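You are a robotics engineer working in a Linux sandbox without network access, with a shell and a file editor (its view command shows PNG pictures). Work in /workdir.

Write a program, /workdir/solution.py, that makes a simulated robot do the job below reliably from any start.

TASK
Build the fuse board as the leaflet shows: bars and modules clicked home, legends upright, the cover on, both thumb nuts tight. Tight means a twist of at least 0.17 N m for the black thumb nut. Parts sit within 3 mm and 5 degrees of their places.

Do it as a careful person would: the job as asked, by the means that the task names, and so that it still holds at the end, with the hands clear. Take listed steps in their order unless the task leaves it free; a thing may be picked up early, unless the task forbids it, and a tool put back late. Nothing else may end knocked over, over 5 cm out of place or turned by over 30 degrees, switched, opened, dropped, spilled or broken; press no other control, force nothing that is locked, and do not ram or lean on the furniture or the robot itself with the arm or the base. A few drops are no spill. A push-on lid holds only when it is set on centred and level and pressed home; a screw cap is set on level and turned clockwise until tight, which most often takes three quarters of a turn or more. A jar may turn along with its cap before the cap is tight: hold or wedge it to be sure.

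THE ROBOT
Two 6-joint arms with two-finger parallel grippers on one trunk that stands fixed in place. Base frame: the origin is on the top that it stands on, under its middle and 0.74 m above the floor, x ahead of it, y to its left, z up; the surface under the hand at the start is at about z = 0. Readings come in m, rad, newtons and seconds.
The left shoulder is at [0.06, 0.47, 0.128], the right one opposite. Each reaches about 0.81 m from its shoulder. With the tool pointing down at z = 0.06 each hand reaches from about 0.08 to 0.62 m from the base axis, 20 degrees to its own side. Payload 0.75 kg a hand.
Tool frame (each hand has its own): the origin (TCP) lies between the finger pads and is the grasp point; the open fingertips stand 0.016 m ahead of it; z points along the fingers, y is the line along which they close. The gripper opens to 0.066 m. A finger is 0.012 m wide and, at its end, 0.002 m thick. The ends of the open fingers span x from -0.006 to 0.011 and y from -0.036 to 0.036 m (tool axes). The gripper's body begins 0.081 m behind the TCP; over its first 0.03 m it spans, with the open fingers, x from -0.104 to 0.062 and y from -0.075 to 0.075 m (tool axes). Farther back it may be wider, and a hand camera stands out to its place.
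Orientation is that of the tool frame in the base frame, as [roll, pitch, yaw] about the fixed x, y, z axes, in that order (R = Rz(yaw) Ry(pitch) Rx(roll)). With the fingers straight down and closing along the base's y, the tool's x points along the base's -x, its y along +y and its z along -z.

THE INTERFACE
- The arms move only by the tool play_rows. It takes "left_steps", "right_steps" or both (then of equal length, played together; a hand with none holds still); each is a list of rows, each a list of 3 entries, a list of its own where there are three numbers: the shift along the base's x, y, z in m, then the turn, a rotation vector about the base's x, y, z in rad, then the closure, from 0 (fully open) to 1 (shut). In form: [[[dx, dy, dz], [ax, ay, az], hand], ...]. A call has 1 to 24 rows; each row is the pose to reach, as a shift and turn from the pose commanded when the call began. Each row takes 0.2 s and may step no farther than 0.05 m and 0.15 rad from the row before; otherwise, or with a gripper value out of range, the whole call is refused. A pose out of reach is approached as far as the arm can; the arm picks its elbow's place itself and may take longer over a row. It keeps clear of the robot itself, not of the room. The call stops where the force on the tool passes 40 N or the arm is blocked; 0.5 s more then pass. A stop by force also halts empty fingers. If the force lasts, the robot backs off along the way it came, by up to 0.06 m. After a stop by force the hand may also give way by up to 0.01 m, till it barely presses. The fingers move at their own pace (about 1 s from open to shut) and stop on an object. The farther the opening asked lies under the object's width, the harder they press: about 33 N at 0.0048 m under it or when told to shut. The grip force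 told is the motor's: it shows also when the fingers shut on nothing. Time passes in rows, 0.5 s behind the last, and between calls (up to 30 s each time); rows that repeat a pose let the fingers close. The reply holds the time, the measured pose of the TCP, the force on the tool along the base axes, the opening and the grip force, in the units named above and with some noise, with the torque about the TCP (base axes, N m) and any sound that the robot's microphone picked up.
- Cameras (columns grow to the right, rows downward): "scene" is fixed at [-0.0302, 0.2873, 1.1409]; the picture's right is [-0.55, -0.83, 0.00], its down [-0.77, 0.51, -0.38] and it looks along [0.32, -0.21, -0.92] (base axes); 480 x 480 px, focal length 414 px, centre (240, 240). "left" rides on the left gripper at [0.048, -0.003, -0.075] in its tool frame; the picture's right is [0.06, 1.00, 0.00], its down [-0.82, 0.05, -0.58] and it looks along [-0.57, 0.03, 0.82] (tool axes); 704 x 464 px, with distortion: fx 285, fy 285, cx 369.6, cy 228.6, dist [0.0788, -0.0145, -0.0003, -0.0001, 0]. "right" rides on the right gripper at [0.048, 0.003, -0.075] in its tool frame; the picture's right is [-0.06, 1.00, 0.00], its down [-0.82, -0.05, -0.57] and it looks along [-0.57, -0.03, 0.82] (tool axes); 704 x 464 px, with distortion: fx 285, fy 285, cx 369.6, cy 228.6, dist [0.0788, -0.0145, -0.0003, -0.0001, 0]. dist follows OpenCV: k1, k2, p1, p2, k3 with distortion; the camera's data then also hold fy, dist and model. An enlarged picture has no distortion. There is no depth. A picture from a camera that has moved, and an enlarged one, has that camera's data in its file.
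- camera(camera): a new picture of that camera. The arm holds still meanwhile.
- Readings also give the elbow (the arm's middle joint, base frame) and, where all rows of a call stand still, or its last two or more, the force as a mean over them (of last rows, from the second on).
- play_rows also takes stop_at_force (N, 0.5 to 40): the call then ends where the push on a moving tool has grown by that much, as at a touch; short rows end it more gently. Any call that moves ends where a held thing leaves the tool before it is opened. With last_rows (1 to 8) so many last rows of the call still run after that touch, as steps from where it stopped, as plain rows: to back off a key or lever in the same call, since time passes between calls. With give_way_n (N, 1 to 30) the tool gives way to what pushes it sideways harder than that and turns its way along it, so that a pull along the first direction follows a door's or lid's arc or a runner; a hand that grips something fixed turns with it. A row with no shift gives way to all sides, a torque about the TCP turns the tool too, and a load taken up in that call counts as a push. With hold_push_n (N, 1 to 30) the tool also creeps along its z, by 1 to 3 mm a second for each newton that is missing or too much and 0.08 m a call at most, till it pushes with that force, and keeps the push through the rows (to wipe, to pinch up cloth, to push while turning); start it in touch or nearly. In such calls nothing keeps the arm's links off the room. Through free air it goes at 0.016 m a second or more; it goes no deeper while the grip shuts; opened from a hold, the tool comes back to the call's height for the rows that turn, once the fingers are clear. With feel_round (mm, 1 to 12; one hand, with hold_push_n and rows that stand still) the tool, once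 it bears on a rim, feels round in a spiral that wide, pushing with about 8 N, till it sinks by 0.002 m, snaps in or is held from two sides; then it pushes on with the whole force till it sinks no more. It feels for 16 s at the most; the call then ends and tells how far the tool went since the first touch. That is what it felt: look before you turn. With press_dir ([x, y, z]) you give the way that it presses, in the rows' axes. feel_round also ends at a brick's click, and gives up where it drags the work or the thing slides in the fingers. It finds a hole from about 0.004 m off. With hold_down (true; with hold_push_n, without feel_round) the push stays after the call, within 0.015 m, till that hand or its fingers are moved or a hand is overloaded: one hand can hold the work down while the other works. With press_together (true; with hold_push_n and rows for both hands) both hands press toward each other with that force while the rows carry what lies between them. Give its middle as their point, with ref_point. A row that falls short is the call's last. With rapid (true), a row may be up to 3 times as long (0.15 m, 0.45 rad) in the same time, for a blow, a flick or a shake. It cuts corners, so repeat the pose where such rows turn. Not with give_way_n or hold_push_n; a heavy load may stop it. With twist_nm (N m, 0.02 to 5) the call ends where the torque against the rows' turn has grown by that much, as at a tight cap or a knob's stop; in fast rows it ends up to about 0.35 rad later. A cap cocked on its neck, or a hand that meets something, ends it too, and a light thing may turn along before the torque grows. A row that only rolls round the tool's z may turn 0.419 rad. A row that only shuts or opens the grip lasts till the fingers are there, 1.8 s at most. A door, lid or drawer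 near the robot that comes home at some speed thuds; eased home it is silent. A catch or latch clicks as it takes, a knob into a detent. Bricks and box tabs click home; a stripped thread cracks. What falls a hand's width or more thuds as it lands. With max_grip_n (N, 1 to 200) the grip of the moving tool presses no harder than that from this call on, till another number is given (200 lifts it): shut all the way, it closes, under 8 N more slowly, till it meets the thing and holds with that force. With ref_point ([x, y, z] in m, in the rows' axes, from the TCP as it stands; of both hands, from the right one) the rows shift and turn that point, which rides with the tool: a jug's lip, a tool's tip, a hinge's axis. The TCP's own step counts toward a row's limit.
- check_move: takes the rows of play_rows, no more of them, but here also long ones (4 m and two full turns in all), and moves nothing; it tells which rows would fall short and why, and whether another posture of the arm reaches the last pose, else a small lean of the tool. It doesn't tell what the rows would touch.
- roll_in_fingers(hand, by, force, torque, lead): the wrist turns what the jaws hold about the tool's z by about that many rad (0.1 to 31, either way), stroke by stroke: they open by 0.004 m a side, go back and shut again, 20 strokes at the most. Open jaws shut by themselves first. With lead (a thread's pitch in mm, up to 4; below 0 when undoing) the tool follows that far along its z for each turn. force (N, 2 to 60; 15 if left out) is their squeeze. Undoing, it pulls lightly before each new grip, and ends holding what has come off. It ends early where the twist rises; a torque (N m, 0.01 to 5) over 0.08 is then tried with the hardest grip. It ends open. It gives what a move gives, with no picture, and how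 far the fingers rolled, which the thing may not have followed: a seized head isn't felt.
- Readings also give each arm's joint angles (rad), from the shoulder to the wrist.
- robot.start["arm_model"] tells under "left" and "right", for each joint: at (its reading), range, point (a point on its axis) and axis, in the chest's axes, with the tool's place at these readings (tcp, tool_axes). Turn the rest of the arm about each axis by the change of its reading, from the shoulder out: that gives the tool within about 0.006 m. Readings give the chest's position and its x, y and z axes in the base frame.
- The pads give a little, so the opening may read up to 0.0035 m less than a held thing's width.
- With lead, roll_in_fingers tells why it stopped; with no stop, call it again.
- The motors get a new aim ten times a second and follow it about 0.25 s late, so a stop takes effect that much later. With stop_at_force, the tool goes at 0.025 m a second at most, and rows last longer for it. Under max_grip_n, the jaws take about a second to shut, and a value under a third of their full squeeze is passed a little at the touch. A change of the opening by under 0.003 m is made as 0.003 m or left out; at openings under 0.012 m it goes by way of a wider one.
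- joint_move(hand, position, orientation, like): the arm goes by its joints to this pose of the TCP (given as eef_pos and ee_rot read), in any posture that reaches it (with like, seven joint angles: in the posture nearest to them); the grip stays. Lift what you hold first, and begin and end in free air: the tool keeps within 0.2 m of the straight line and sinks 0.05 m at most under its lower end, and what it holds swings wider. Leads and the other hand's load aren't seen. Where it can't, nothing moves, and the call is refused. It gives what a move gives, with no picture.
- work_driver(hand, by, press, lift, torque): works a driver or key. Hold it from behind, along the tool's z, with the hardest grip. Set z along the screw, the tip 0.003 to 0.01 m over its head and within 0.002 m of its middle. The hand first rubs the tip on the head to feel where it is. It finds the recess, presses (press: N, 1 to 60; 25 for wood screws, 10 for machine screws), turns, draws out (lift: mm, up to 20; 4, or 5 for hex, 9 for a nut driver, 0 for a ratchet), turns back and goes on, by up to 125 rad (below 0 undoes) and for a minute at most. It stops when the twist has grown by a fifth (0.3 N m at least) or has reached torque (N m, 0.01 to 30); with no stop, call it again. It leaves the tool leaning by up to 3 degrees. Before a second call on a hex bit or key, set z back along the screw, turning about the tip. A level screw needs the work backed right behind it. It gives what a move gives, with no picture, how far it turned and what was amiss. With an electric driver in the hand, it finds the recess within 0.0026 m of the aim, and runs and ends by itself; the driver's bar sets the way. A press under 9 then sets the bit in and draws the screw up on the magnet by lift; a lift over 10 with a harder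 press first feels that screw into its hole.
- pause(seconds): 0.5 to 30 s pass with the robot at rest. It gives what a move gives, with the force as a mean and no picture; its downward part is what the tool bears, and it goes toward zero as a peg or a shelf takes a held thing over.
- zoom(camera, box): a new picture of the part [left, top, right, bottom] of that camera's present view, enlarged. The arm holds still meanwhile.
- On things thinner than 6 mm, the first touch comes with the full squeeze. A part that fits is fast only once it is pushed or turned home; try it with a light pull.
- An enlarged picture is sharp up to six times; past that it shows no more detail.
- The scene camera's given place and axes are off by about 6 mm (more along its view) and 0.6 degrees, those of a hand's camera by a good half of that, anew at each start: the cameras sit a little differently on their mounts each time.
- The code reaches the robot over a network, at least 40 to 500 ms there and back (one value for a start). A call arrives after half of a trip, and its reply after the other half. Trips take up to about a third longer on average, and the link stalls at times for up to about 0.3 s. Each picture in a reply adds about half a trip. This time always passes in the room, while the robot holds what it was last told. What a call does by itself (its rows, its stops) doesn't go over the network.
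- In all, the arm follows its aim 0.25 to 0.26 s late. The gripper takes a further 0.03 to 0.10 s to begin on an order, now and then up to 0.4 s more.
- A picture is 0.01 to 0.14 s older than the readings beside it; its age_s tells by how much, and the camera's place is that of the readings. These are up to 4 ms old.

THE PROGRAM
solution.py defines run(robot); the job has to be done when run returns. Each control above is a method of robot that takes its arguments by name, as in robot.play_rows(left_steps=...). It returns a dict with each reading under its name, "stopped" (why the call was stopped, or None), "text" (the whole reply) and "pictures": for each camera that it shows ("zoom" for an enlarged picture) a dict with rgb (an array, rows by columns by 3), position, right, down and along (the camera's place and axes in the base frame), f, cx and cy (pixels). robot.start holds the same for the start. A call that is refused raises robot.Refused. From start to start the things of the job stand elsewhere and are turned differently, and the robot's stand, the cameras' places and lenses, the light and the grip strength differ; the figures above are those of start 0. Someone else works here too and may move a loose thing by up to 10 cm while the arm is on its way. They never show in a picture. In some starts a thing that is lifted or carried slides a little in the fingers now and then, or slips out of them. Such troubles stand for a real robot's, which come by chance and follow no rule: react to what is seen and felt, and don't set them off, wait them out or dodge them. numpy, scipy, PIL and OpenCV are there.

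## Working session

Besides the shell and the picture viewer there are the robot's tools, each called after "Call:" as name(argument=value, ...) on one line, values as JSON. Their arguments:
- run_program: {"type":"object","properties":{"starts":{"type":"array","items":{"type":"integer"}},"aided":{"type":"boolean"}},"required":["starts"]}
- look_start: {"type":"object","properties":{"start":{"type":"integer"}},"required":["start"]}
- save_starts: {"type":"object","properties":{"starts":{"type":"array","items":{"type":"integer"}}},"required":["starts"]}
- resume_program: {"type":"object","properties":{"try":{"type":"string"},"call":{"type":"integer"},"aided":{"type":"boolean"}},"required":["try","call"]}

Start 0 reads:
t: 0.0
left_eef_pos: [0.3446, 0.0735, 0.2206]
left_ee_rot: [3.128, -0.01, 3.136]
left_contact_force: [-0.3, -1.9, 0.6]
left_ft_torque: [0.01, 0.02, -0.01]
left_grip_width: 0.066
left_grasp_force: 0.0
left_joint angles: [0.948, 0.506, 0.0, 0.869, 0.0, 1.785, 0.942]
left_elbow: [0.1751, 0.3101, 0.362]
right_eef_pos: [0.3531, -0.2712, 0.2227]
right_ee_rot: [-3.133, -0.01, -3.138]
right_contact_force: [0.5, -0.6, 0.1]
right_ft_torque: [-0.01, -0.02, 0.01]
right_grip_width: 0.066
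right_grasp_force: 0.0
right_joint angles: [0.597, -0.009, 0.0, 1.6, 0.0, 1.564, 0.592]
right_elbow: [0.107, -0.4379, 0.4289]
chest position: [0.0001, -0.0, 0.1281]
chest axes: [[1.0, -0.0002, 0.0], [0.0002, 1.0, 0.0], [0.0, 0.0, 1.0]]
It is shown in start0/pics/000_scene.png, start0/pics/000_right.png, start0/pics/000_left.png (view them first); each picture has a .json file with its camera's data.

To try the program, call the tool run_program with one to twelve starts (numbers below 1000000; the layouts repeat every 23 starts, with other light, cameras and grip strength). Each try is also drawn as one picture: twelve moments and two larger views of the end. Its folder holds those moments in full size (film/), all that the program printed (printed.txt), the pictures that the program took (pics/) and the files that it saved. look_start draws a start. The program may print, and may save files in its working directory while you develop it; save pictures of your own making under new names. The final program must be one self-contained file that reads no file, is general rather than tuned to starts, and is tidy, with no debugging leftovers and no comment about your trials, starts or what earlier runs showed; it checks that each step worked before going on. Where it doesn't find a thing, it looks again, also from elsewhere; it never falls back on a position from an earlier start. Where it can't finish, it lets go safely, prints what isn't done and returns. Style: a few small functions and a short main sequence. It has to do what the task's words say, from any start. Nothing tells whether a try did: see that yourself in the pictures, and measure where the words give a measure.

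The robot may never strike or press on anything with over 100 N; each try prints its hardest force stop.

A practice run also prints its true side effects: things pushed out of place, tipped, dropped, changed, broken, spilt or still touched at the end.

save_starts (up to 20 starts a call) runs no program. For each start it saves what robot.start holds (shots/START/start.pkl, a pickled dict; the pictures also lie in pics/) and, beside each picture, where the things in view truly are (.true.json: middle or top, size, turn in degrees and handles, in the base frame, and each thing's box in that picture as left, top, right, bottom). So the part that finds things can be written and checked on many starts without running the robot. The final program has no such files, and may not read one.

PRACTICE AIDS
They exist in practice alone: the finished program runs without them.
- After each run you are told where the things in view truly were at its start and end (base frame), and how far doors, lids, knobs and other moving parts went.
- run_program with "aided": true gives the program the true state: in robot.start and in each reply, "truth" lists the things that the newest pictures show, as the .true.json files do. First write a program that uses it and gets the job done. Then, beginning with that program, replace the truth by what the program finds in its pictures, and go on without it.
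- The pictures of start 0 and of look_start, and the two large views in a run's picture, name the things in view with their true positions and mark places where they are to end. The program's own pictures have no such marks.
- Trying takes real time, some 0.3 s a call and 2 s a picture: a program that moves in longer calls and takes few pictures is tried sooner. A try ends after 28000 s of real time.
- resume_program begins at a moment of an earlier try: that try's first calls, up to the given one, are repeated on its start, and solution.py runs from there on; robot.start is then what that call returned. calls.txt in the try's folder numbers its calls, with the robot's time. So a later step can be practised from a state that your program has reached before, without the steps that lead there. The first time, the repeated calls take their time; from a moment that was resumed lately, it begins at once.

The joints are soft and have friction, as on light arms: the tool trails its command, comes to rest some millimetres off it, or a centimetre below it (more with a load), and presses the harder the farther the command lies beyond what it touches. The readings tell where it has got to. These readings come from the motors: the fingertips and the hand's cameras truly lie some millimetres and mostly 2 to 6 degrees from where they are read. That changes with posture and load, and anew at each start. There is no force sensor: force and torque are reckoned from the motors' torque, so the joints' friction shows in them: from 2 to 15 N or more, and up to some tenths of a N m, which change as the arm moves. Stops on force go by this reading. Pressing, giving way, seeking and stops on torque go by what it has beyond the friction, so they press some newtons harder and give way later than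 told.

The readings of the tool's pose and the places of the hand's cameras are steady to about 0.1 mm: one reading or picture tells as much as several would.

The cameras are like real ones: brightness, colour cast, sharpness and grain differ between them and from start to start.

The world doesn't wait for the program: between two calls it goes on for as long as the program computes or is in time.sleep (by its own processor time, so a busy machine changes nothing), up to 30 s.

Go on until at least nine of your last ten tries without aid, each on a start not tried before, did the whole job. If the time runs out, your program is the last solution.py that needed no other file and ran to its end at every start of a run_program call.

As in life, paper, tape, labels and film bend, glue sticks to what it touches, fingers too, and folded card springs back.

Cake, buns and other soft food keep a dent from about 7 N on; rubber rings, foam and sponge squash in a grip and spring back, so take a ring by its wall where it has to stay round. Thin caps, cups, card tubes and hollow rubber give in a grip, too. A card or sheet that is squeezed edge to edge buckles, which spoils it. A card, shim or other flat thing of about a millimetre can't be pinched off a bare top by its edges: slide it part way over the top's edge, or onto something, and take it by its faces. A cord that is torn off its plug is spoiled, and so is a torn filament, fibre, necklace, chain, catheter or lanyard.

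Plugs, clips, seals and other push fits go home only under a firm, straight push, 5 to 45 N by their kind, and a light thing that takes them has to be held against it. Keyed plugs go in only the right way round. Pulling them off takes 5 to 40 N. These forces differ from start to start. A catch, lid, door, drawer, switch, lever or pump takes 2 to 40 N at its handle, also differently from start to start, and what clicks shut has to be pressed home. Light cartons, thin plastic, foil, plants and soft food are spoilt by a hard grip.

```bash
cd /workdir; ls -laR . | head -50; cat start0/pics/*.json; nproc; free -g; python3 -c "import cv2, scipy, numpy; print(cv2.__version__, scipy.__version__, numpy.__version__)"
```

```text
.:
total 16
drwxr-xr-x  4 agent agent 4096 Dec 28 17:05 .
drwxr-xr-x 22 root  root  4096 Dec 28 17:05 ..
drwxr-xr-x  2 agent agent 4096 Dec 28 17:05 pics
drwxr-xr-x  3 agent agent 4096 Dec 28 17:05 start0

./pics:
total 8
drwxr-xr-x 2 agent agent 4096 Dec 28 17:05 .
drwxr-xr-x 4 agent agent 4096 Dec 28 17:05 ..

./start0:
total 12
drwxr-xr-x 3 agent agent 4096 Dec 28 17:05 .
drwxr-xr-x 4 agent agent 4096 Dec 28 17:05 ..
drwxr-xr-x 2 agent agent 4096 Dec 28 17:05 pics

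./start0/pics:
total 1164
drwxr-xr-x 2 agent agent   4096 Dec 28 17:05 .
drwxr-xr-x 3 agent agent   4096 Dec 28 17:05 ..
-rw-r--r-- 1 agent agent    274 Jan  1  1970 000_left.json
-rw-r--r-- 1 agent agent 388944 Jan  1  1970 000_left.png
-rw-r--r-- 1 agent agent    281 Jan  1  1970 000_right.json
-rw-r--r-- 1 agent agent 409524 Jan  1  1970 000_right.png
-rw-r--r-- 1 agent agent    198 Jan  1  1970 000_scene.json
-rw-r--r-- 1 agent agent 371547 Jan  1  1970 000_scene.png
{"position": [0.2966, 0.07, 0.2948], "right": [-0.0555, 0.9983, 0.0154], "down": [0.8225, 0.037, 0.5675], "along": [0.566, 0.0442, -0.8232], "f": 285.0, "cx": 369.6, "cy": 228.6, "fy": 285.0, "dist": [0.0788, -0.0145, -0.0003, -0.0001, 0], "model": "radial", "age_s": 0.022}{"position": [0.3045, -0.2671, 0.2983], "right": [0.0556, 0.9985, -0.0083], "down": [0.8235, -0.0412, 0.5659], "along": [0.5646, -0.0384, -0.8244], "f": 285.0, "cx": 369.6, "cy": 228.6, "fy": 285.0, "dist": [0.0788, -0.0145, -0.0003, -0.0001, 0], "model": "radial", "age_s": 0.032}{"position": [-0.0302, 0.2873, 1.1409], "right": [-0.5541, -0.8325, 0.0], "down": [-0.7692, 0.5119, -0.3825], "along": [0.3184, -0.2119, -0.924], "f": 414.0, "cx": 240.0, "cy": 240.0, "age_s": 0.03}2
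               total        used        free      shared  buff/cache   available
Mem:               3           0           3           0           0           3
Swap:              0           0           0
4.12.0 1.16.1 2.3.5
```

View /workdir/start0/pics/000_scene.png

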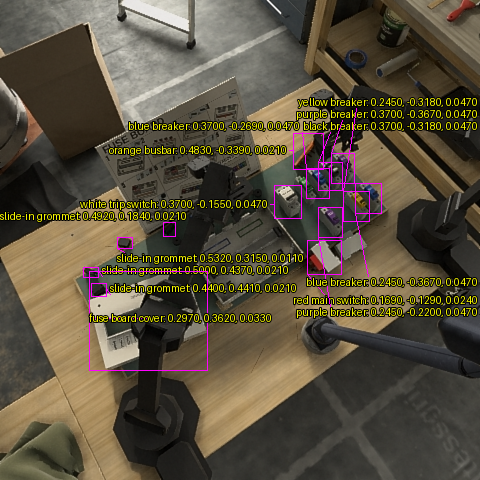

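View /workdir/start0/pics/000_right.png

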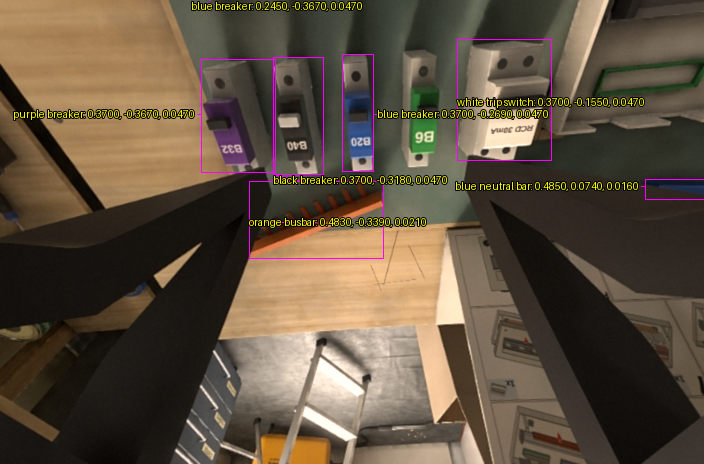

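View /workdir/start0/pics/000_left.png

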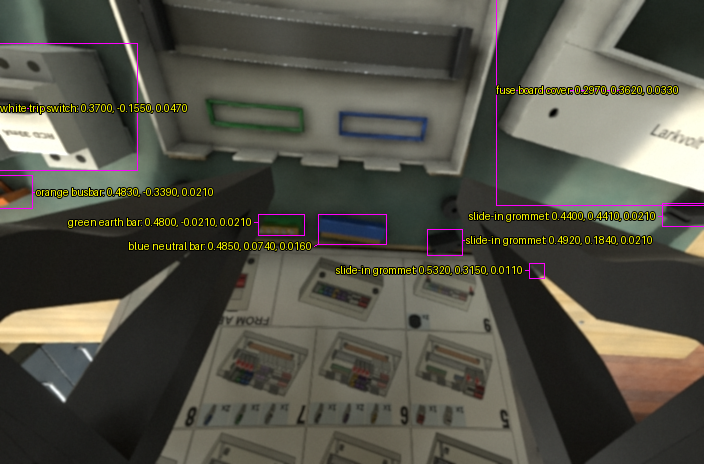

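Call:
save_starts(starts=[0,1,2,3,4,5,6,7,8,9,10,11])

```text
shots/0: start.pkl, pics/000_scene.true.json, pics/000_right.true.json, pics/000_left.true.json
shots/1: start.pkl, pics/000_scene.true.json, pics/000_right.true.json, pics/000_left.true.json
shots/2: start.pkl, pics/000_scene.true.json, pics/000_right.true.json, pics/000_left.true.json
shots/3: start.pkl, pics/000_scene.true.json, pics/000_right.true.json, pics/000_left.true.json
shots/4: start.pkl, pics/000_scene.true.json, pics/000_right.true.json, pics/000_left.true.json
shots/5: start.pkl, pics/000_scene.true.json, pics/000_right.true.json, pics/000_left.true.json
shots/6: start.pkl, pics/000_scene.true.json, pics/000_right.true.json, pics/000_left.true.json
shots/7: start.pkl, pics/000_scene.true.json, pics/000_right.true.json, pics/000_left.true.json
shots/8: start.pkl, pics/000_scene.true.json, pics/000_right.true.json, pics/000_left.true.json
shots/9: start.pkl, pics/000_scene.true.json, pics/000_right.true.json, pics/000_left.true.json
shots/10: start.pkl, pics/000_scene.true.json, pics/000_right.true.json, pics/000_left.true.json
shots/11: start.pkl, pics/000_scene.true.json, pics/000_right.true.json, pics/000_left.true.json
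```

Call:
save_starts(starts=[12,13,14,15,16,17,18,19,20,21,22])

```text
shots/12: start.pkl, pics/000_scene.true.json, pics/000_right.true.json, pics/000_left.true.json
shots/13: start.pkl, pics/000_scene.true.json, pics/000_right.true.json, pics/000_left.true.json
shots/14: start.pkl, pics/000_scene.true.json, pics/000_right.true.json, pics/000_left.true.json
shots/15: start.pkl, pics/000_scene.true.json, pics/000_right.true.json, pics/000_left.true.json
shots/16: start.pkl, pics/000_scene.true.json, pics/000_right.true.json, pics/000_left.true.json
shots/17: start.pkl, pics/000_scene.true.json, pics/000_right.true.json, pics/000_left.true.json
shots/18: start.pkl, pics/000_scene.true.json, pics/000_right.true.json, pics/000_left.true.json
shots/19: start.pkl, pics/000_scene.true.json, pics/000_right.true.json, pics/000_left.true.json
shots/20: start.pkl, pics/000_scene.true.json, pics/000_right.true.json, pics/000_left.true.json
shots/21: start.pkl, pics/000_scene.true.json, pics/000_right.true.json, pics/000_left.true.json
shots/22: start.pkl, pics/000_scene.true.json, pics/000_right.true.json, pics/000_left.true.json
```

```bash
cd /workdir; ls -R shots/0; cat shots/0/pics/*.true.json; python3 -c "
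import pickle
s=pickle.load(open('shots/0/start.pkl','rb'))
for k,v in s.items():
    if k=='pictures':
        for c,p in v.items(): print(c,{a:(b if a!='rgb' else b.shape) for a,b in p.items()})
    else: print(k,repr(v))
"
```

```text
shots/0:
pics
start.pkl

shots/0/pics:
000_left.json
000_left.png
000_left.true.json
000_right.json
000_right.png
000_right.true.json
000_scene.json
000_scene.png
000_scene.true.json
{"time_s": 0.0, "things": [{"name": "slide-in grommet", "centre": [0.5, 0.437, 0.021], "size": [0.034, 0.012, 0.025], "yaw": 35.0, "tilt": 0, "foot_top_z": [0.009, 0.034]}, {"name": "slide-in grommet", "centre": [0.44, 0.441, 0.021], "size": [0.034, 0.012, 0.025], "yaw": -83.0, "tilt": 0, "foot_top_z": [0.009, 0.034], "box": [662, 203, 726, 226]}, {"name": "slide-in grommet", "centre": [0.532, 0.315, 0.011], "size": [0.034, 0.012, 0.025], "yaw": -137.0, "tilt": 99, "foot_top_z": [0.0, 0.022], "box": [529, 263, 544, 278]}, {"name": "slide-in grommet", "centre": [0.492, 0.184, 0.021], "size": [0.034, 0.012, 0.025], "yaw": 110.0, "tilt": 0, "foot_top_z": [0.009, 0.034], "box": [427, 229, 462, 255]}, {"name": "orange busbar", "centre": [0.483, -0.339, 0.021], "size": [0.18, 0.025, 0.024], "yaw": 110.0, "tilt": 0, "foot_top_z": [0.009, 0.033], "box": [-6, 175, 32, 208]}, {"name": "fuse board cover", "centre": [0.297, 0.362, 0.033], "size": [0.27, 0.19, 0.047], "yaw": 78.0, "tilt": 0, "foot_top_z": [0.009, 0.056], "box": [496, -21, 750, 205]}, {"name": "blue neutral bar", "centre": [0.485, 0.074, 0.016], "size": [0.076, 0.014, 0.024], "yaw": 83.0, "tilt": 90, "foot_top_z": [0.009, 0.023], "box": [318, 214, 386, 244]}, {"name": "green earth bar", "centre": [0.48, -0.021, 0.021], "size": [0.076, 0.014, 0.024], "yaw": -90.0, "tilt": 0, "foot_top_z": [0.009, 0.033],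 "box": [258, 214, 304, 235]}, {"name": "red main switch", "centre": [0.169, -0.129, 0.024], "size": [0.036, 0.082, 0.076], "yaw": -180.0, "tilt": 90, "foot_top_z": [0.0, 0.049]}, {"name": "white trip switch", "centre": [0.37, -0.155, 0.047], "size": [0.036, 0.082, 0.076], "yaw": -90.0, "tilt": 0, "foot_top_z": [0.009, 0.085], "box": [-9, 43, 137, 170]}, {"name": "black breaker", "centre": [0.37, -0.318, 0.047], "size": [0.018, 0.082, 0.076], "yaw": -90.0, "tilt": 0, "foot_top_z": [0.009, 0.085]}, {"name": "purple breaker", "centre": [0.245, -0.22, 0.047], "size": [0.018, 0.082, 0.076], "yaw": -90.0, "tilt": 0, "foot_top_z": [0.009, 0.085]}, {"name": "purple breaker", "centre": [0.37, -0.367, 0.047], "size": [0.018, 0.082, 0.076], "yaw": -90.0, "tilt": 0, "foot_top_z": [0.009, 0.085]}, {"name": "yellow breaker", "centre": [0.245, -0.318, 0.047], "size": [0.018, 0.082, 0.076], "yaw": -90.0, "tilt": 0, "foot_top_z": [0.009, 0.085]}, {"name": "blue breaker", "centre": [0.37, -0.269, 0.047], "size": [0.018, 0.082, 0.076], "yaw": -90.0, "tilt": 0, "foot_top_z": [0.009, 0.085]}, {"name": "blue breaker", "centre": [0.245, -0.367, 0.047], "size": [0.018, 0.082, 0.076], "yaw": -90.0, "tilt": 0, "foot_top_z": [0.009, 0.085]}]}{"time_s": 0.0, "things": [{"name": "slide-in grommet", "centre": [0.5, 0.437, 0.021], "size": [0.034, 0.012, 0.025], "yaw": 35.0, "tilt": 0, "foot_top_z": [0.009, 0.034]}, {"name": "slide-in grommet", "centre": [0.44, 0.441, 0.021], "size": [0.034, 0.012, 0.025], "yaw": -83.0, "tilt": 0, "foot_top_z": [0.009, 0.034]}, {"name": "slide-in grommet", "centre": [0.532, 0.315, 0.011], "size": [0.034, 0.012, 0.025], "yaw": -137.0, "tilt": 99, "foot_top_z": [0.0, 0.022]}, {"name": "slide-in grommet", "centre": [0.492, 0.184, 0.021], "size": [0.034, 0.012, 0.025], "yaw":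 110.0, "tilt": 0, "foot_top_z": [0.009, 0.034]}, {"name": "orange busbar", "centre": [0.483, -0.339, 0.021], "size": [0.18, 0.025, 0.024], "yaw": 110.0, "tilt": 0, "foot_top_z": [0.009, 0.033], "box": [249, 181, 383, 258]}, {"name": "fuse board cover", "centre": [0.297, 0.362, 0.033], "size": [0.27, 0.19, 0.047], "yaw": 78.0, "tilt": 0, "foot_top_z": [0.009, 0.056]}, {"name": "blue neutral bar", "centre": [0.485, 0.074, 0.016], "size": [0.076, 0.014, 0.024], "yaw": 83.0, "tilt": 90, "foot_top_z": [0.009, 0.023], "box": [645, 179, 733, 199]}, {"name": "green earth bar", "centre": [0.48, -0.021, 0.021], "size": [0.076, 0.014, 0.024], "yaw": -90.0, "tilt": 0, "foot_top_z": [0.009, 0.033]}, {"name": "red main switch", "centre": [0.169, -0.129, 0.024], "size": [0.036, 0.082, 0.076], "yaw": -180.0, "tilt": 90, "foot_top_z": [0.0, 0.049]}, {"name": "white trip switch", "centre": [0.37, -0.155, 0.047], "size": [0.036, 0.082, 0.076], "yaw": -90.0, "tilt": 0, "foot_top_z": [0.009, 0.085], "box": [457, 39, 551, 160]}, {"name": "black breaker", "centre": [0.37, -0.318, 0.047], "size": [0.018, 0.082, 0.076], "yaw": -90.0, "tilt": 0, "foot_top_z": [0.009, 0.085], "box": [273, 57, 323, 174]}, {"name": "purple breaker", "centre": [0.245, -0.22, 0.047], "size": [0.018, 0.082, 0.076], "yaw": -90.0, "tilt": 0, "foot_top_z": [0.009, 0.085]}, {"name": "purple breaker", "centre": [0.37, -0.367, 0.047], "size": [0.018, 0.082, 0.076], "yaw": -90.0, "tilt": 0, "foot_top_z": [0.009, 0.085], "box": [201, 59, 275, 172]}, {"name": "yellow breaker", "centre": [0.245, -0.318, 0.047], "size": [0.018, 0.082, 0.076], "yaw": -90.0, "tilt": 0, "foot_top_z": [0.009, 0.085]}, {"name": "blue breaker", "centre": [0.37, -0.269, 0.047], "size": [0.018, 0.082, 0.076], "yaw": -90.0, "tilt": 0, "foot_top_z": [0.009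, 0.085], "box": [342, 54, 373, 171]}, {"name": "blue breaker", "centre": [0.245, -0.367, 0.047], "size": [0.018, 0.082, 0.076], "yaw": -90.0, "tilt": 0, "foot_top_z": [0.009, 0.085], "box": [191, -12, 229, -8]}]}{"time_s": 0.0, "things": [{"name": "slide-in grommet", "centre": [0.5, 0.437, 0.021], "size": [0.034, 0.012, 0.025], "yaw": 35.0, "tilt": 0, "foot_top_z": [0.009, 0.034], "box": [83, 267, 98, 277]}, {"name": "slide-in grommet", "centre": [0.44, 0.441, 0.021], "size": [0.034, 0.012, 0.025], "yaw": -83.0, "tilt": 0, "foot_top_z": [0.009, 0.034], "box": [91, 283, 106, 296]}, {"name": "slide-in grommet", "centre": [0.532, 0.315, 0.011], "size": [0.034, 0.012, 0.025], "yaw": -137.0, "tilt": 99, "foot_top_z": [0.0, 0.022], "box": [117, 237, 132, 248]}, {"name": "slide-in grommet", "centre": [0.492, 0.184, 0.021], "size": [0.034, 0.012, 0.025], "yaw": 110.0, "tilt": 0, "foot_top_z": [0.009, 0.034], "box": [163, 222, 175, 236]}, {"name": "orange busbar", "centre": [0.483, -0.339, 0.021], "size": [0.18, 0.025, 0.024], "yaw": 110.0, "tilt": 0, "foot_top_z": [0.009, 0.033], "box": [293, 133, 323, 169]}, {"name": "fuse board cover", "centre": [0.297, 0.362, 0.033], "size": [0.27, 0.19, 0.047], "yaw": 78.0, "tilt": 0, "foot_top_z": [0.009, 0.056], "box": [89, 271, 207, 370]}, {"name": "blue neutral bar", "centre": [0.485, 0.074, 0.016], "size": [0.076, 0.014, 0.024], "yaw": 83.0, "tilt": 90, "foot_top_z": [0.009, 0.023]}, {"name": "green earth bar", "centre": [0.48, -0.021, 0.021], "size": [0.076, 0.014, 0.024], "yaw": -90.0, "tilt": 0, "foot_top_z": [0.009, 0.033]}, {"name": "red main switch", "centre": [0.169, -0.129, 0.024], "size": [0.036, 0.082, 0.076], "yaw": -180.0, "tilt": 90, "foot_top_z": [0.0, 0.049], "box": [307, 240, 341, 274]}, {"name": "white trip switch", "centre":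 [0.37, -0.155, 0.047], "size": [0.036, 0.082, 0.076], "yaw": -90.0, "tilt": 0, "foot_top_z": [0.009, 0.085], "box": [274, 185, 301, 218]}, {"name": "black breaker", "centre": [0.37, -0.318, 0.047], "size": [0.018, 0.082, 0.076], "yaw": -90.0, "tilt": 0, "foot_top_z": [0.009, 0.085], "box": [318, 162, 342, 190]}, {"name": "purple breaker", "centre": [0.245, -0.22, 0.047], "size": [0.018, 0.082, 0.076], "yaw": -90.0, "tilt": 0, "foot_top_z": [0.009, 0.085], "box": [318, 207, 342, 237]}, {"name": "purple breaker", "centre": [0.37, -0.367, 0.047], "size": [0.018, 0.082, 0.076], "yaw": -90.0, "tilt": 0, "foot_top_z": [0.009, 0.085], "box": [331, 153, 354, 183]}, {"name": "yellow breaker", "centre": [0.245, -0.318, 0.047], "size": [0.018, 0.082, 0.076], "yaw": -90.0, "tilt": 0, "foot_top_z": [0.009, 0.085], "box": [343, 191, 369, 221]}, {"name": "blue breaker", "centre": [0.37, -0.269, 0.047], "size": [0.018, 0.082, 0.076], "yaw": -90.0, "tilt": 0, "foot_top_z": [0.009, 0.085], "box": [306, 168, 329, 198]}, {"name": "blue breaker", "centre": [0.245, -0.367, 0.047], "size": [0.018, 0.082, 0.076], "yaw": -90.0, "tilt": 0, "foot_top_z": [0.009, 0.085], "box": [355, 183, 381, 213]}]}stopped None
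text 't: 0.0\nleft_eef_pos: [0.3446, 0.0735, 0.2206]\nleft_ee_rot: [3.128, -0.01, 3.136]\nleft_contact_force: [-0.3, -1.9, 0.6]\nleft_ft_torque: [0.01, 0.02, -0.01]\nleft_grip_width: 0.066\nleft_grasp_force: 0.0\nleft_joint angles: [0.948, 0.506, 0.0, 0.869, 0.0, 1.785, 0.942]\nleft_elbow: [0.1751, 0.3101, 0.362]\nright_eef_pos: [0.3531, -0.2712, 0.2227]\nright_ee_rot: [-3.133, -0.01, -3.138]\nright_contact_force: [0.5, -0.6, 0.1]\nright_ft_torque: [-0.01, -0.02, 0.01]\nright_grip_width: 0.066\nright_grasp_force: 0.0\nright_joint angles: [0.597, -0.009, 0.0, 1.6, 0.0, 1.564, 0.592]\nright_elbow: [0.107, -0.4379, 0.4289]\nchest position: [0.0001, -0.0, 0.1281]\nchest axes: [[1.0, -0.0002, 0.0], [0.0002, 1.0, 0.0], [0.0, 0.0, 1.0]]'
t 0.0
left_eef_pos [0.3446, 0.0735, 0.2206]
left_ee_rot [3.128, -0.01, 3.136]
left_contact_force [-0.3, -1.9, 0.6]
left_ft_torque [0.01, 0.02, -0.01]
left_grip_width 0.066
left_grasp_force 0.0
left_joint angles [0.948, 0.506, 0.0, 0.869, 0.0, 1.785, 0.942]
left_elbow [0.1751, 0.3101, 0.362]
right_eef_pos [0.3531, -0.2712, 0.2227]
right_ee_rot [-3.133, -0.01, -3.138]
right_contact_force [0.5, -0.6, 0.1]
right_ft_torque [-0.01, -0.02, 0.01]
right_grip_width 0.066
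right_grasp_force 0.0
right_joint angles [0.597, -0.009, 0.0, 1.6, 0.0, 1.564, 0.592]
right_elbow [0.107, -0.4379, 0.4289]
chest position [0.0001, -0.0, 0.1281]
chest axes [[1.0, -0.0002, 0.0], [0.0002, 1.0, 0.0], [0.0, 0.0, 1.0]]
scene {'position': array([-0.0302,  0.2873,  1.1409]), 'right': array([-0.5541, -0.8325,  0.    ]), 'down': array([-0.7692,  0.5119, -0.3825]), 'along': array([ 0.3184, -0.2119, -0.924 ]), 'f': 414.0, 'cx': 240.0, 'cy': 240.0, 'age_s': 0.03, 'rgb': (480, 480, 3)}
right {'position': array([ 0.3045, -0.2671,  0.2983]), 'right': array([ 0.0556,  0.9985, -0.0083]), 'down': array([ 0.8235, -0.0412,  0.5659]), 'along': array([ 0.5646, -0.0384, -0.8244]), 'f': 285.0, 'cx': 369.6, 'cy': 228.6, 'fy': 285.0, 'dist': array([ 0.0788, -0.0145, -0.0003, -0.0001,  0.    ]), 'model': 'radial', 'age_s': 0.032, 'rgb': (464, 704, 3)}
left {'position': array([0.2966, 0.07  , 0.2948]), 'right': array([-0.0555,  0.9983,  0.0154]), 'down': array([0.8225, 0.037 , 0.5675]), 'along': array([ 0.566 ,  0.0442, -0.8232]), 'f': 285.0, 'cx': 369.6, 'cy': 228.6, 'fy': 285.0, 'dist': array([ 0.0788, -0.0145, -0.0003, -0.0001,  0.    ]), 'model': 'radial', 'age_s': 0.022, 'rgb': (464, 704, 3)}
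arm_model {'left': {'at': [0.94824, 0.50562, 0.0, 0.8683, 0.0007, 1.78495, 0.94248], 'range': [[-3.05433, 3.05433], [-1.81514, 1.22173], [0.0, 0.0], [0.03491, 3.10669], [-3.05433, 3.05433], [-1.8326, 2.19911], [-3.05433, 3.05433]], 'point': [[0.06, 0.47, -0.048], [0.06, 0.47, 0.0], [0.06, 0.47, 0.0], [0.1751, 0.3096, 0.2336], [0.2895, 0.1503, 0.2727], [0.3467, 0.0706, 0.2923], [0.3455, 0.072, 0.1876]], 'axis': [[0.0, 0.0, -1.0], [0.8124, 0.5831, 0.0], [0.0, 0.0, 0.0], [0.8124, 0.5831, 0.0], [-0.5719, 0.7967, -0.1955], [0.8125, 0.583, -0.0007], [0.0107, -0.0138, 0.9998]], 'slides': [False, False, False, False, False, False, False], 'tcp': [0.3446, 0.0733, 0.0926], 'tool_axes': [[-0.9999, 0.005, 0.01], [0.0051, 0.9999, 0.0137], [-0.0099, 0.0138, -0.9999]]}, 'right': {'at': [0.59655, -0.0082, 0.0, 1.59994, -0.00035, 1.56469, 0.59254], 'range': [[-3.05433, 3.05433], [-1.81514, 1.22173], [0.0, 0.0], [0.03491, 3.10669], [-3.05433, 3.05433], [-1.8326, 2.19911], [-3.05433, 3.05433]], 'point': [[0.06, -0.47, -0.048], [0.06, -0.47, 0.0], [0.06, -0.47, 0.0], [0.1072, -0.4379, 0.3005], [0.2726, -0.3256, 0.2964], [0.3553, -0.2694, 0.2943], [0.3541, -0.2703, 0.1895]], 'axis': [[0.0, 0.0, 1.0], [-0.5619, 0.8272, 0.0], [0.0, 0.0, 0.0], [-0.5619, 0.8272, 0.0], [0.8271, 0.5617, -0.0208], [-0.5619, 0.8272, -0.0003], [-0.012, -0.0085, -0.9999]], 'slides': [False, False, False, False, False, False, False], 'tcp': [0.353, -0.2711, 0.0945], 'tool_axes': [[-0.9999, -0.0033, 0.0112], [-0.0034, 1.0, -0.0085], [-0.0112, -0.0085, -0.9999]]}}
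```

```bash
cd /workdir; mkdir -p v; cat > tools.py <<'E'
import pickle, json, numpy as np, cv2
from PIL import Image
def start(n): return pickle.load(open(f'/workdir/shots/{n}/start.pkl','rb'))
def grid(ims, cols, path, scale=1):
    h=max(i.shape[0] for i in ims); w=max(i.shape[1] for i in ims)
    rows=(len(ims)+cols-1)//cols
    G=np.zeros((rows*h,cols*w,3),np.uint8)
    for k,i in enumerate(ims):
        if i.ndim==2: i=np.dstack([i]*3)
        G[k//cols*h:k//cols*h+i.shape[0],k%cols*w:k%cols*w+i.shape[1]]=i
    if scale!=1: G=cv2.resize(G,None,fx=scale,fy=scale,interpolation=cv2.INTER_AREA if scale<1 else cv2.INTER_CUBIC)
    Image.fromarray(G).save(path)
E
python3 -c "
from tools import *
grid([start(n)['pictures']['scene']['rgb'] for n in range(0,12)],4,'v/a.png')
grid([start(n)['pictures']['scene']['rgb'] for n in range(12,23)],4,'v/b.png')
import glob
for n in range(23):
    T=json.load(open(f'shots/{n}/pics/000_scene.true.json'))['things']
    print(n)
    for t in T: print('  ',t['name'],t['centre'],t['yaw'],t['tilt'], t['size'] if n<2 else '')
" > v/truth.txt; head -120 v/truth.txt
```

```text
0
   slide-in grommet [0.5, 0.437, 0.021] 35.0 0 [0.034, 0.012, 0.025]
   slide-in grommet [0.44, 0.441, 0.021] -83.0 0 [0.034, 0.012, 0.025]
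   slide-in grommet [0.532, 0.315, 0.011] -137.0 99 [0.034, 0.012, 0.025]
   slide-in grommet [0.492, 0.184, 0.021] 110.0 0 [0.034, 0.012, 0.025]
   orange busbar [0.483, -0.339, 0.021] 110.0 0 [0.18, 0.025, 0.024]
   fuse board cover [0.297, 0.362, 0.033] 78.0 0 [0.27, 0.19, 0.047]
   blue neutral bar [0.485, 0.074, 0.016] 83.0 90 [0.076, 0.014, 0.024]
   green earth bar [0.48, -0.021, 0.021] -90.0 0 [0.076, 0.014, 0.024]
   red main switch [0.169, -0.129, 0.024] -180.0 90 [0.036, 0.082, 0.076]
   white trip switch [0.37, -0.155, 0.047] -90.0 0 [0.036, 0.082, 0.076]
   black breaker [0.37, -0.318, 0.047] -90.0 0 [0.018, 0.082, 0.076]
   purple breaker [0.245, -0.22, 0.047] -90.0 0 [0.018, 0.082, 0.076]
   purple breaker [0.37, -0.367, 0.047] -90.0 0 [0.018, 0.082, 0.076]
   yellow breaker [0.245, -0.318, 0.047] -90.0 0 [0.018, 0.082, 0.076]
   blue breaker [0.37, -0.269, 0.047] -90.0 0 [0.018, 0.082, 0.076]
   blue breaker [0.245, -0.367, 0.047] -90.0 0 [0.018, 0.082, 0.076]
1
   slide-in grommet [0.505, 0.297, 0.021] 79.0 0 [0.034, 0.012, 0.025]
   slide-in grommet [0.452, 0.348, 0.021] -139.0 0 [0.034, 0.012, 0.025]
   slide-in grommet [0.467, 0.487, 0.021] -144.0 0 [0.034, 0.012, 0.025]
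   slide-in grommet [0.5, 0.169, 0.021] 85.0 0 [0.034, 0.012, 0.025]
   orange busbar [0.455, -0.295, 0.021] -84.0 0 [0.18, 0.025, 0.024]
   fuse board cover [0.305, 0.345, 0.033] -90.0 0 [0.27, 0.19, 0.047]
   blue neutral bar [0.48, 0.101, 0.021] -90.0 0 [0.076, 0.014, 0.024]
   green earth bar [0.431, 0.095, 0.016] -100.0 90 [0.076, 0.014, 0.024]
   red main switch [0.153, -0.07, 0.023] 151.0 81 [0.036, 0.082, 0.076]
   white trip switch [0.376, -0.155, 0.027] -108.0 90 [0.036, 0.082, 0.076]
   black breaker [0.37, -0.318, 0.047] -90.0 0 [0.018, 0.082, 0.076]
   purple breaker [0.245, -0.22, 0.047] -90.0 0 [0.018, 0.082, 0.076]
   purple breaker [0.37, -0.367, 0.047] -90.0 0 [0.018, 0.082, 0.076]
   yellow breaker [0.245, -0.318, 0.047] -90.0 0 [0.018, 0.082, 0.076]
   blue breaker [0.37, -0.269, 0.047] -90.0 0 [0.018, 0.082, 0.076]
   blue breaker [0.245, -0.367, 0.047] -90.0 0 [0.018, 0.082, 0.076]
2
   slide-in grommet [0.419, 0.402, 0.021] 90.0 0 
   slide-in grommet [0.485, 0.427, 0.021] 127.0 0 
   slide-in grommet [0.433, 0.271, 0.021] 92.0 0 
   slide-in grommet [0.475, 0.247, 0.021] -90.0 0 
   orange busbar [0.527, -0.303, 0.02] -166.0 5 
   fuse board cover [0.305, 0.345, 0.033] -90.0 0 
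   blue neutral bar [0.442, 0.151, 0.016] 90.0 90 
   green earth bar [0.441, 0.047, 0.016] -79.0 90 
   red main switch [0.135, -0.184, 0.022] -178.0 95 
   white trip switch [0.37, -0.155, 0.047] -90.0 0 
   black breaker [0.37, -0.318, 0.047] -90.0 0 
   purple breaker [0.245, -0.22, 0.047] -90.0 0 
   purple breaker [0.37, -0.367, 0.047] -90.0 0 
   yellow breaker [0.245, -0.318, 0.047] -90.0 0 
   blue breaker [0.37, -0.269, 0.047] -90.0 0 
   blue breaker [0.245, -0.367, 0.047] -90.0 0 
3
   slide-in grommet [0.434, 0.456, 0.021] -74.0 0 
   slide-in grommet [0.509, 0.509, 0.006] 27.0 90 
   slide-in grommet [0.444, 0.318, 0.021] -36.0 0 
   slide-in grommet [0.426, 0.257, 0.021] -76.0 0 
   orange busbar [0.517, -0.344, 0.021] -118.0 0 
   fuse board cover [0.305, 0.345, 0.033] -90.0 0 
   blue neutral bar [0.461, 0.123, 0.016] 149.0 90 
   green earth bar [0.43, -0.02, 0.016] 89.0 90 
   red main switch [0.151, 0.049, 0.023] 180.0 86 
   white trip switch [0.349, -0.141, 0.027] 113.0 90 
   black breaker [0.37, -0.318, 0.047] -90.0 0 
   purple breaker [0.245, -0.22, 0.047] -90.0 0 
   purple breaker [0.37, -0.367, 0.047] -90.0 0 
   yellow breaker [0.245, -0.318, 0.047] -90.0 0 
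   blue breaker [0.37, -0.269, 0.047] -90.0 0 
   blue breaker [0.245, -0.367, 0.047] -90.0 0 
4
   slide-in grommet [0.441, 0.478, 0.021] 25.0 0 
   slide-in grommet [0.432, 0.306, 0.021] 109.0 0 
   slide-in grommet [0.511, 0.401, 0.021] 23.0 0 
   slide-in grommet [0.45, 0.246, 0.021] -143.0 0 
   orange busbar [0.273, -0.436, 0.013] -6.0 90 
   fuse board cover [0.305, 0.345, 0.033] -90.0 0 
   blue neutral bar [0.48, 0.101, 0.021] -90.0 0 
   green earth bar [0.469, -0.093, 0.016] 76.0 90 
   red main switch [0.152, -0.135, 0.022] 180.0 97 
   white trip switch [0.37, -0.155, 0.047] -90.0 0 
   black breaker [0.37, -0.318, 0.047] -90.0 0 
   purple breaker [0.245, -0.22, 0.047] -90.0 0 
   purple breaker [0.37, -0.367, 0.047] -90.0 0 
   yellow breaker [0.245, -0.318, 0.047] -90.0 0 
   blue breaker [0.37, -0.269, 0.047] -90.0 0 
   blue breaker [0.245, -0.367, 0.047] -90.0 0 
5
   slide-in grommet [0.538, 0.311, 0.006] 115.0 90 
   slide-in grommet [0.507, 0.455, 0.021] 15.0 0 
   slide-in grommet [0.315, 0.203, 0.021] 3.0 0 
   slide-in grommet [0.475, 0.247, 0.021] -90.0 0 
   orange busbar [0.471, -0.286, 0.021] 106.0 0 
   fuse board cover [0.297, 0.381, 0.033] 96.0 0 
   blue neutral bar [0.459, 0.085, 0.016] -128.0 90 
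   green earth bar [0.452, -0.047, 0.016] -52.0 90 
   red main switch [0.146, -0.152, 0.022] 175.0 90 
   white trip switch [0.37, -0.155, 0.047] -90.0 0 
   black breaker [0.37, -0.318, 0.047] -90.0 0 
   purple breaker [0.245, -0.22, 0.047] -90.0 0 
   purple breaker [0.37, -0.367, 0.047] -90.0 0 
   yellow breaker [0.245, -0.318, 0.047] -90.0 0 
   blue breaker [0.37, -0.269, 0.047] -90.0 0 
   blue breaker [0.245, -0.367, 0.047] -90.0 0 
6
   slide-in grommet [0.528, 0.48, 0.018] 24.0 20 
   slide-in grommet [0.46, 0.472, 0.021] 85.0 0 
   slide-in grommet [0.508, 0.403, 0.021] 116.0 0 
   slide-in grommet [0.475, 0.247, 0.021] -90.0 0 
   orange busbar [0.45, -0.36, 0.021] 89.0 0 
   fuse board cover [0.275, 0.407, 0.033] -119.0 0 
   blue neutral bar [0.453, 0.06, 0.016] -42.0 90 
   green earth bar [0.48, -0.021, 0.021] -90.0 0 
   red main switch [0.144, 0.039, 0.022] 169.0 95 
   white trip switch [0.37, -0.155, 0.047] -90.0 0 
   black breaker [0.37, -0.318, 0.047] -90.0 0 
   purple breaker [0.245, -0.22, 0.047] -90.0 0 
   purple breaker [0.37, -0.367, 0.047] -90.0 0 
   yellow breaker [0.245, -0.318, 0.047] -90.0 0 
   blue breaker [0.37, -0.269, 0.047] -90.0 0 
   blue breaker [0.245, -0.367, 0.047] -90.0 0 
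7
```

View /workdir/v/a.png

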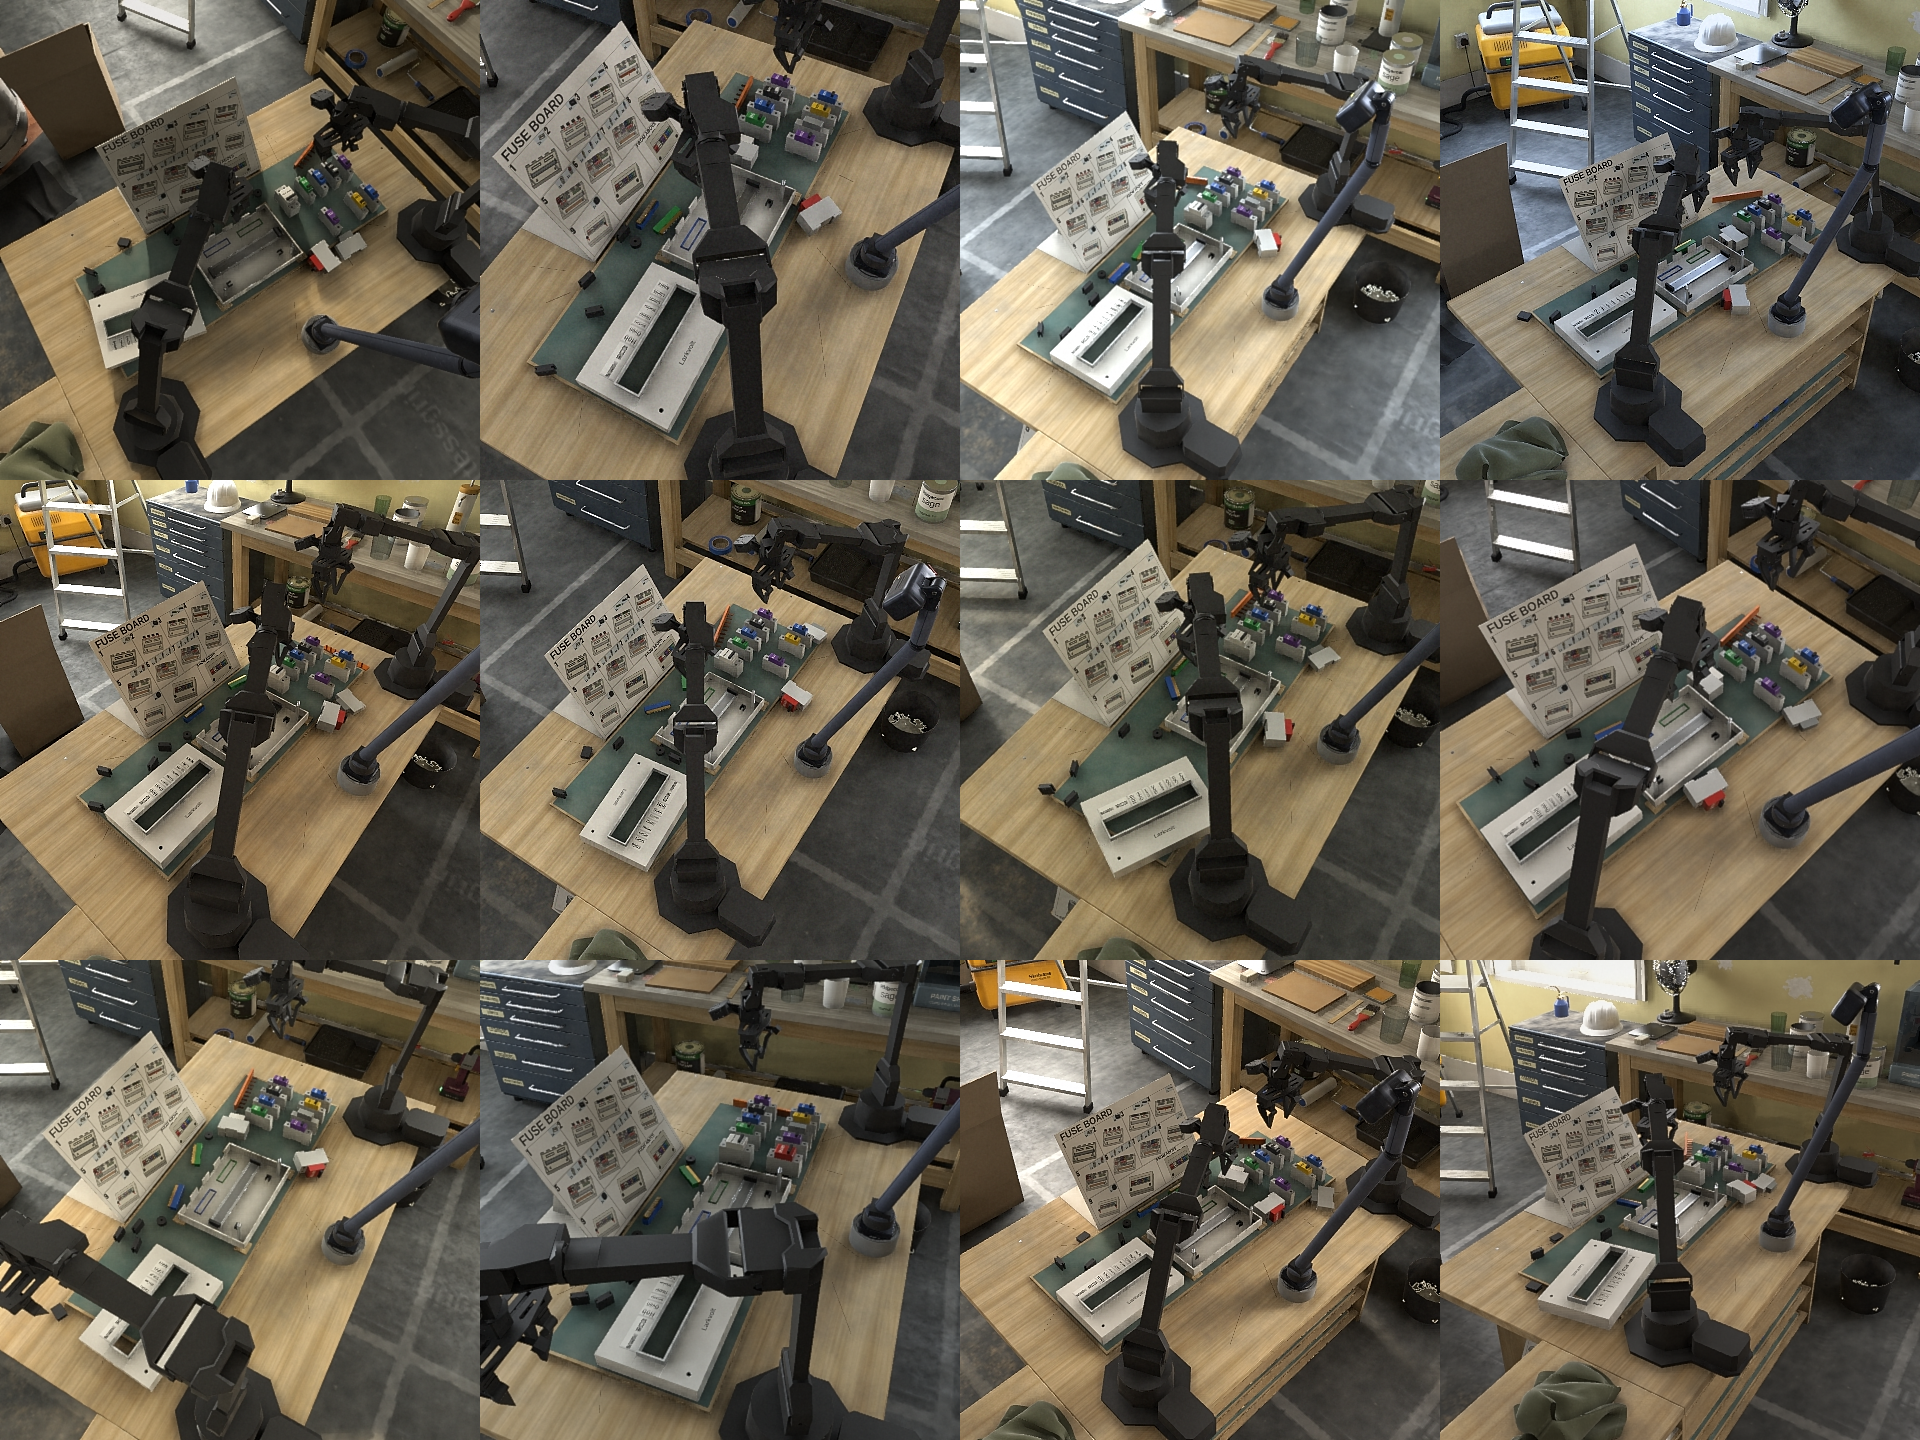

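```bash
cd /workdir; cat > solution.py <<'E'
import numpy as np, time
from scipy.spatial.transform import Rotation as Rot
def run(robot):
    s=robot.start
    print(s.keys())
    r=robot.play_rows(left_steps=[[[0,0.04*k,0],[0,0,0],0] for k in range(1,11)])
    print(r['text']); print(r.keys(), r['pictures'].keys())
    r=robot.camera(camera='scene')
    for box in ([90,70,270,250],[90,120,170,200],[130,100,210,180],[170,75,250,155],[110,170,190,250],[150,150,230,230],[190,125,270,205],[190,200,310,320],[270,130,390,290],[70,220,220,380]):
        r=robot.zoom(camera='scene',box=box)
    print(r['text']); print({k:(v if k!='rgb' else v.shape) for k,v in r['pictures']['zoom'].items()})
    for t in r.get('truth',[]): print(t)
E
```

```text
(no output)
```

Call:
run_program(starts=[0], aided=true)

```text
start 0: the program ran to its end; ended at 5 s after 12 calls; force stops 0; side effects: none; picture: runs/003_start0/film.png
truly, at the start (base frame, m): slide-in grommet middle [0.5, 0.437, 0.021], turned 35.0 degrees; slide-in grommet middle [0.44, 0.441, 0.021], turned -83.0 degrees; slide-in grommet middle [0.532, 0.315, 0.011], turned -137.0 degrees; slide-in grommet middle [0.492, 0.184, 0.021], turned 110.0 degrees; orange busbar middle [0.483, -0.339, 0.021], turned 110.0 degrees; fuse board cover middle [0.297, 0.362, 0.033], turned 78.0 degrees; blue neutral bar middle [0.485, 0.074, 0.016], turned 83.0 degrees; green earth bar middle [0.48, -0.021, 0.021], turned -90.0 degrees; red main switch middle [0.169, -0.129, 0.024], turned -180.0 degrees; white trip switch middle [0.37, -0.155, 0.047], turned -90.0 degrees; black breaker middle [0.37, -0.318, 0.047], turned -90.0 degrees; purple breaker middle [0.245, -0.22, 0.047], turned -90.0 degrees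; purple breaker middle [0.37, -0.367, 0.047], turned -90.0 degrees; yellow breaker middle [0.245, -0.318, 0.047], turned -90.0 degrees; blue breaker middle [0.37, -0.269, 0.047], turned -90.0 degrees; blue breaker middle [0.245, -0.367, 0.047], turned -90.0 degrees
truly, at the end (base frame, m): slide-in grommet middle [0.5, 0.437, 0.021], turned 35.0 degrees; slide-in grommet middle [0.44, 0.441, 0.021], turned -83.0 degrees; slide-in grommet middle [0.532, 0.315, 0.011], turned -137.0 degrees; slide-in grommet middle [0.492, 0.184, 0.021], turned 110.0 degrees; orange busbar middle [0.483, -0.339, 0.021], turned 110.0 degrees; fuse board cover middle [0.297, 0.362, 0.033], turned 78.0 degrees; blue neutral bar middle [0.485, 0.074, 0.016], turned 83.0 degrees; green earth bar middle [0.48, -0.021, 0.021], turned -90.0 degrees; red main switch middle [0.169, -0.129, 0.024], turned -180.0 degrees; white trip switch middle [0.37, -0.155, 0.047], turned -90.0 degrees; black breaker middle [0.37, -0.318, 0.047], turned -90.0 degrees; purple breaker middle [0.245, -0.22, 0.047], turned -90.0 degrees; purple breaker middle [0.37, -0.367, 0.047], turned -90.0 degrees; yellow breaker middle [0.245, -0.318, 0.047], turned -90.0 degrees; blue breaker middle [0.37, -0.269, 0.047], turned -90.0 degrees; blue breaker middle [0.245, -0.367, 0.047], turned -90.0 degrees
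array([-0.7692,  0.5119, -0.3825]), 'along': array([ 0.3184, -0.2119, -0.924 ]), 'f': 1242.1, 'cx': 525.0, 'cy': 60.0, 'age_s': 0.031, 'rgb': (480, 480, 3)}
{'name': 'slide-in grommet', 'centre': [0.5, 0.437, 0.021], 'size': [0.034, 0.012, 0.025], 'yaw': 35.0, 'tilt': 0, 'foot_top_z': [0.009, 0.034]}
{'name': 'slide-in grommet', 'centre': [0.44, 0.441, 0.021], 'size': [0.034, 0.012, 0.025], 'yaw': -83.0, 'tilt': 0, 'foot_top_z': [0.009, 0.034]}
{'name': 'slide-in grommet', 'centre': [0.532, 0.315, 0.011], 'size': [0.034, 0.012, 0.025], 'yaw': -137.0, 'tilt': 99, 'foot_top_z': [0.0, 0.022]}
{'name': 'slide-in grommet', 'centre': [0.492, 0.184, 0.021], 'size': [0.034, 0.012, 0.025], 'yaw': 110.0, 'tilt': 0, 'foot_top_z': [0.009, 0.034]}
{'name': 'orange busbar', 'centre': [0.483, -0.339, 0.021], 'size': [0.18, 0.025, 0.024], 'yaw': 110.0, 'tilt': 0, 'foot_top_z': [0.009, 0.033]}
{'name': 'fuse board cover', 'centre': [0.297, 0.362, 0.033], 'size': [0.27, 0.19, 0.047], 'yaw': 78.0, 'tilt': 0, 'foot_top_z': [0.009, 0.056]}
{'name': 'blue neutral bar', 'centre': [0.485, 0.074, 0.016], 'size': [0.076, 0.014, 0.024], 'yaw': 83.0, 'tilt': 90, 'foot_top_z': [0.009, 0.023]}
{'name': 'green earth bar', 'centre': [0.48, -0.021, 0.021], 'size': [0.076, 0.014, 0.024], 'yaw': -90.0, 'tilt': 0, 'foot_top_z': [0.009, 0.033]}
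{'name': 'red main switch', 'centre': [0.169, -0.129, 0.024], 'size': [0.036, 0.082, 0.076], 'yaw': -180.0, 'tilt': 90, 'foot_top_z': [0.0, 0.049]}
{'name': 'white trip switch', 'centre': [0.37, -0.155, 0.047], 'size': [0.036, 0.082, 0.076], 'yaw': -90.0, 'tilt': 0, 'foot_top_z': [0.009, 0.085]}
{'name': 'black breaker', 'centre': [0.37, -0.318, 0.047], 'size': [0.018, 0.082, 0.076], 'yaw': -90.0, 'tilt': 0, 'foot_top_z': [0.009, 0.085]}
{'name': 'purple breaker', 'centre': [0.245, -0.22, 0.047], 'size': [0.018, 0.082, 0.076], 'yaw': -90.0, 'tilt': 0, 'foot_top_z': [0.009, 0.085]}
{'name': 'purple breaker', 'centre': [0.37, -0.367, 0.047], 'size': [0.018, 0.082, 0.076], 'yaw': -90.0, 'tilt': 0, 'foot_top_z': [0.009, 0.085]}
{'name': 'yellow breaker', 'centre': [0.245, -0.318, 0.047], 'size': [0.018, 0.082, 0.076], 'yaw': -90.0, 'tilt': 0, 'foot_top_z': [0.009, 0.085]}
{'name': 'blue breaker', 'centre': [0.37, -0.269, 0.047], 'size': [0.018, 0.082, 0.076], 'yaw': -90.0, 'tilt': 0, 'foot_top_z': [0.009, 0.085]}
{'name': 'blue breaker', 'centre': [0.245, -0.367, 0.047], 'size': [0.018, 0.082, 0.076], 'yaw': -90.0, 'tilt': 0, 'foot_top_z': [0.009, 0.085]}
```

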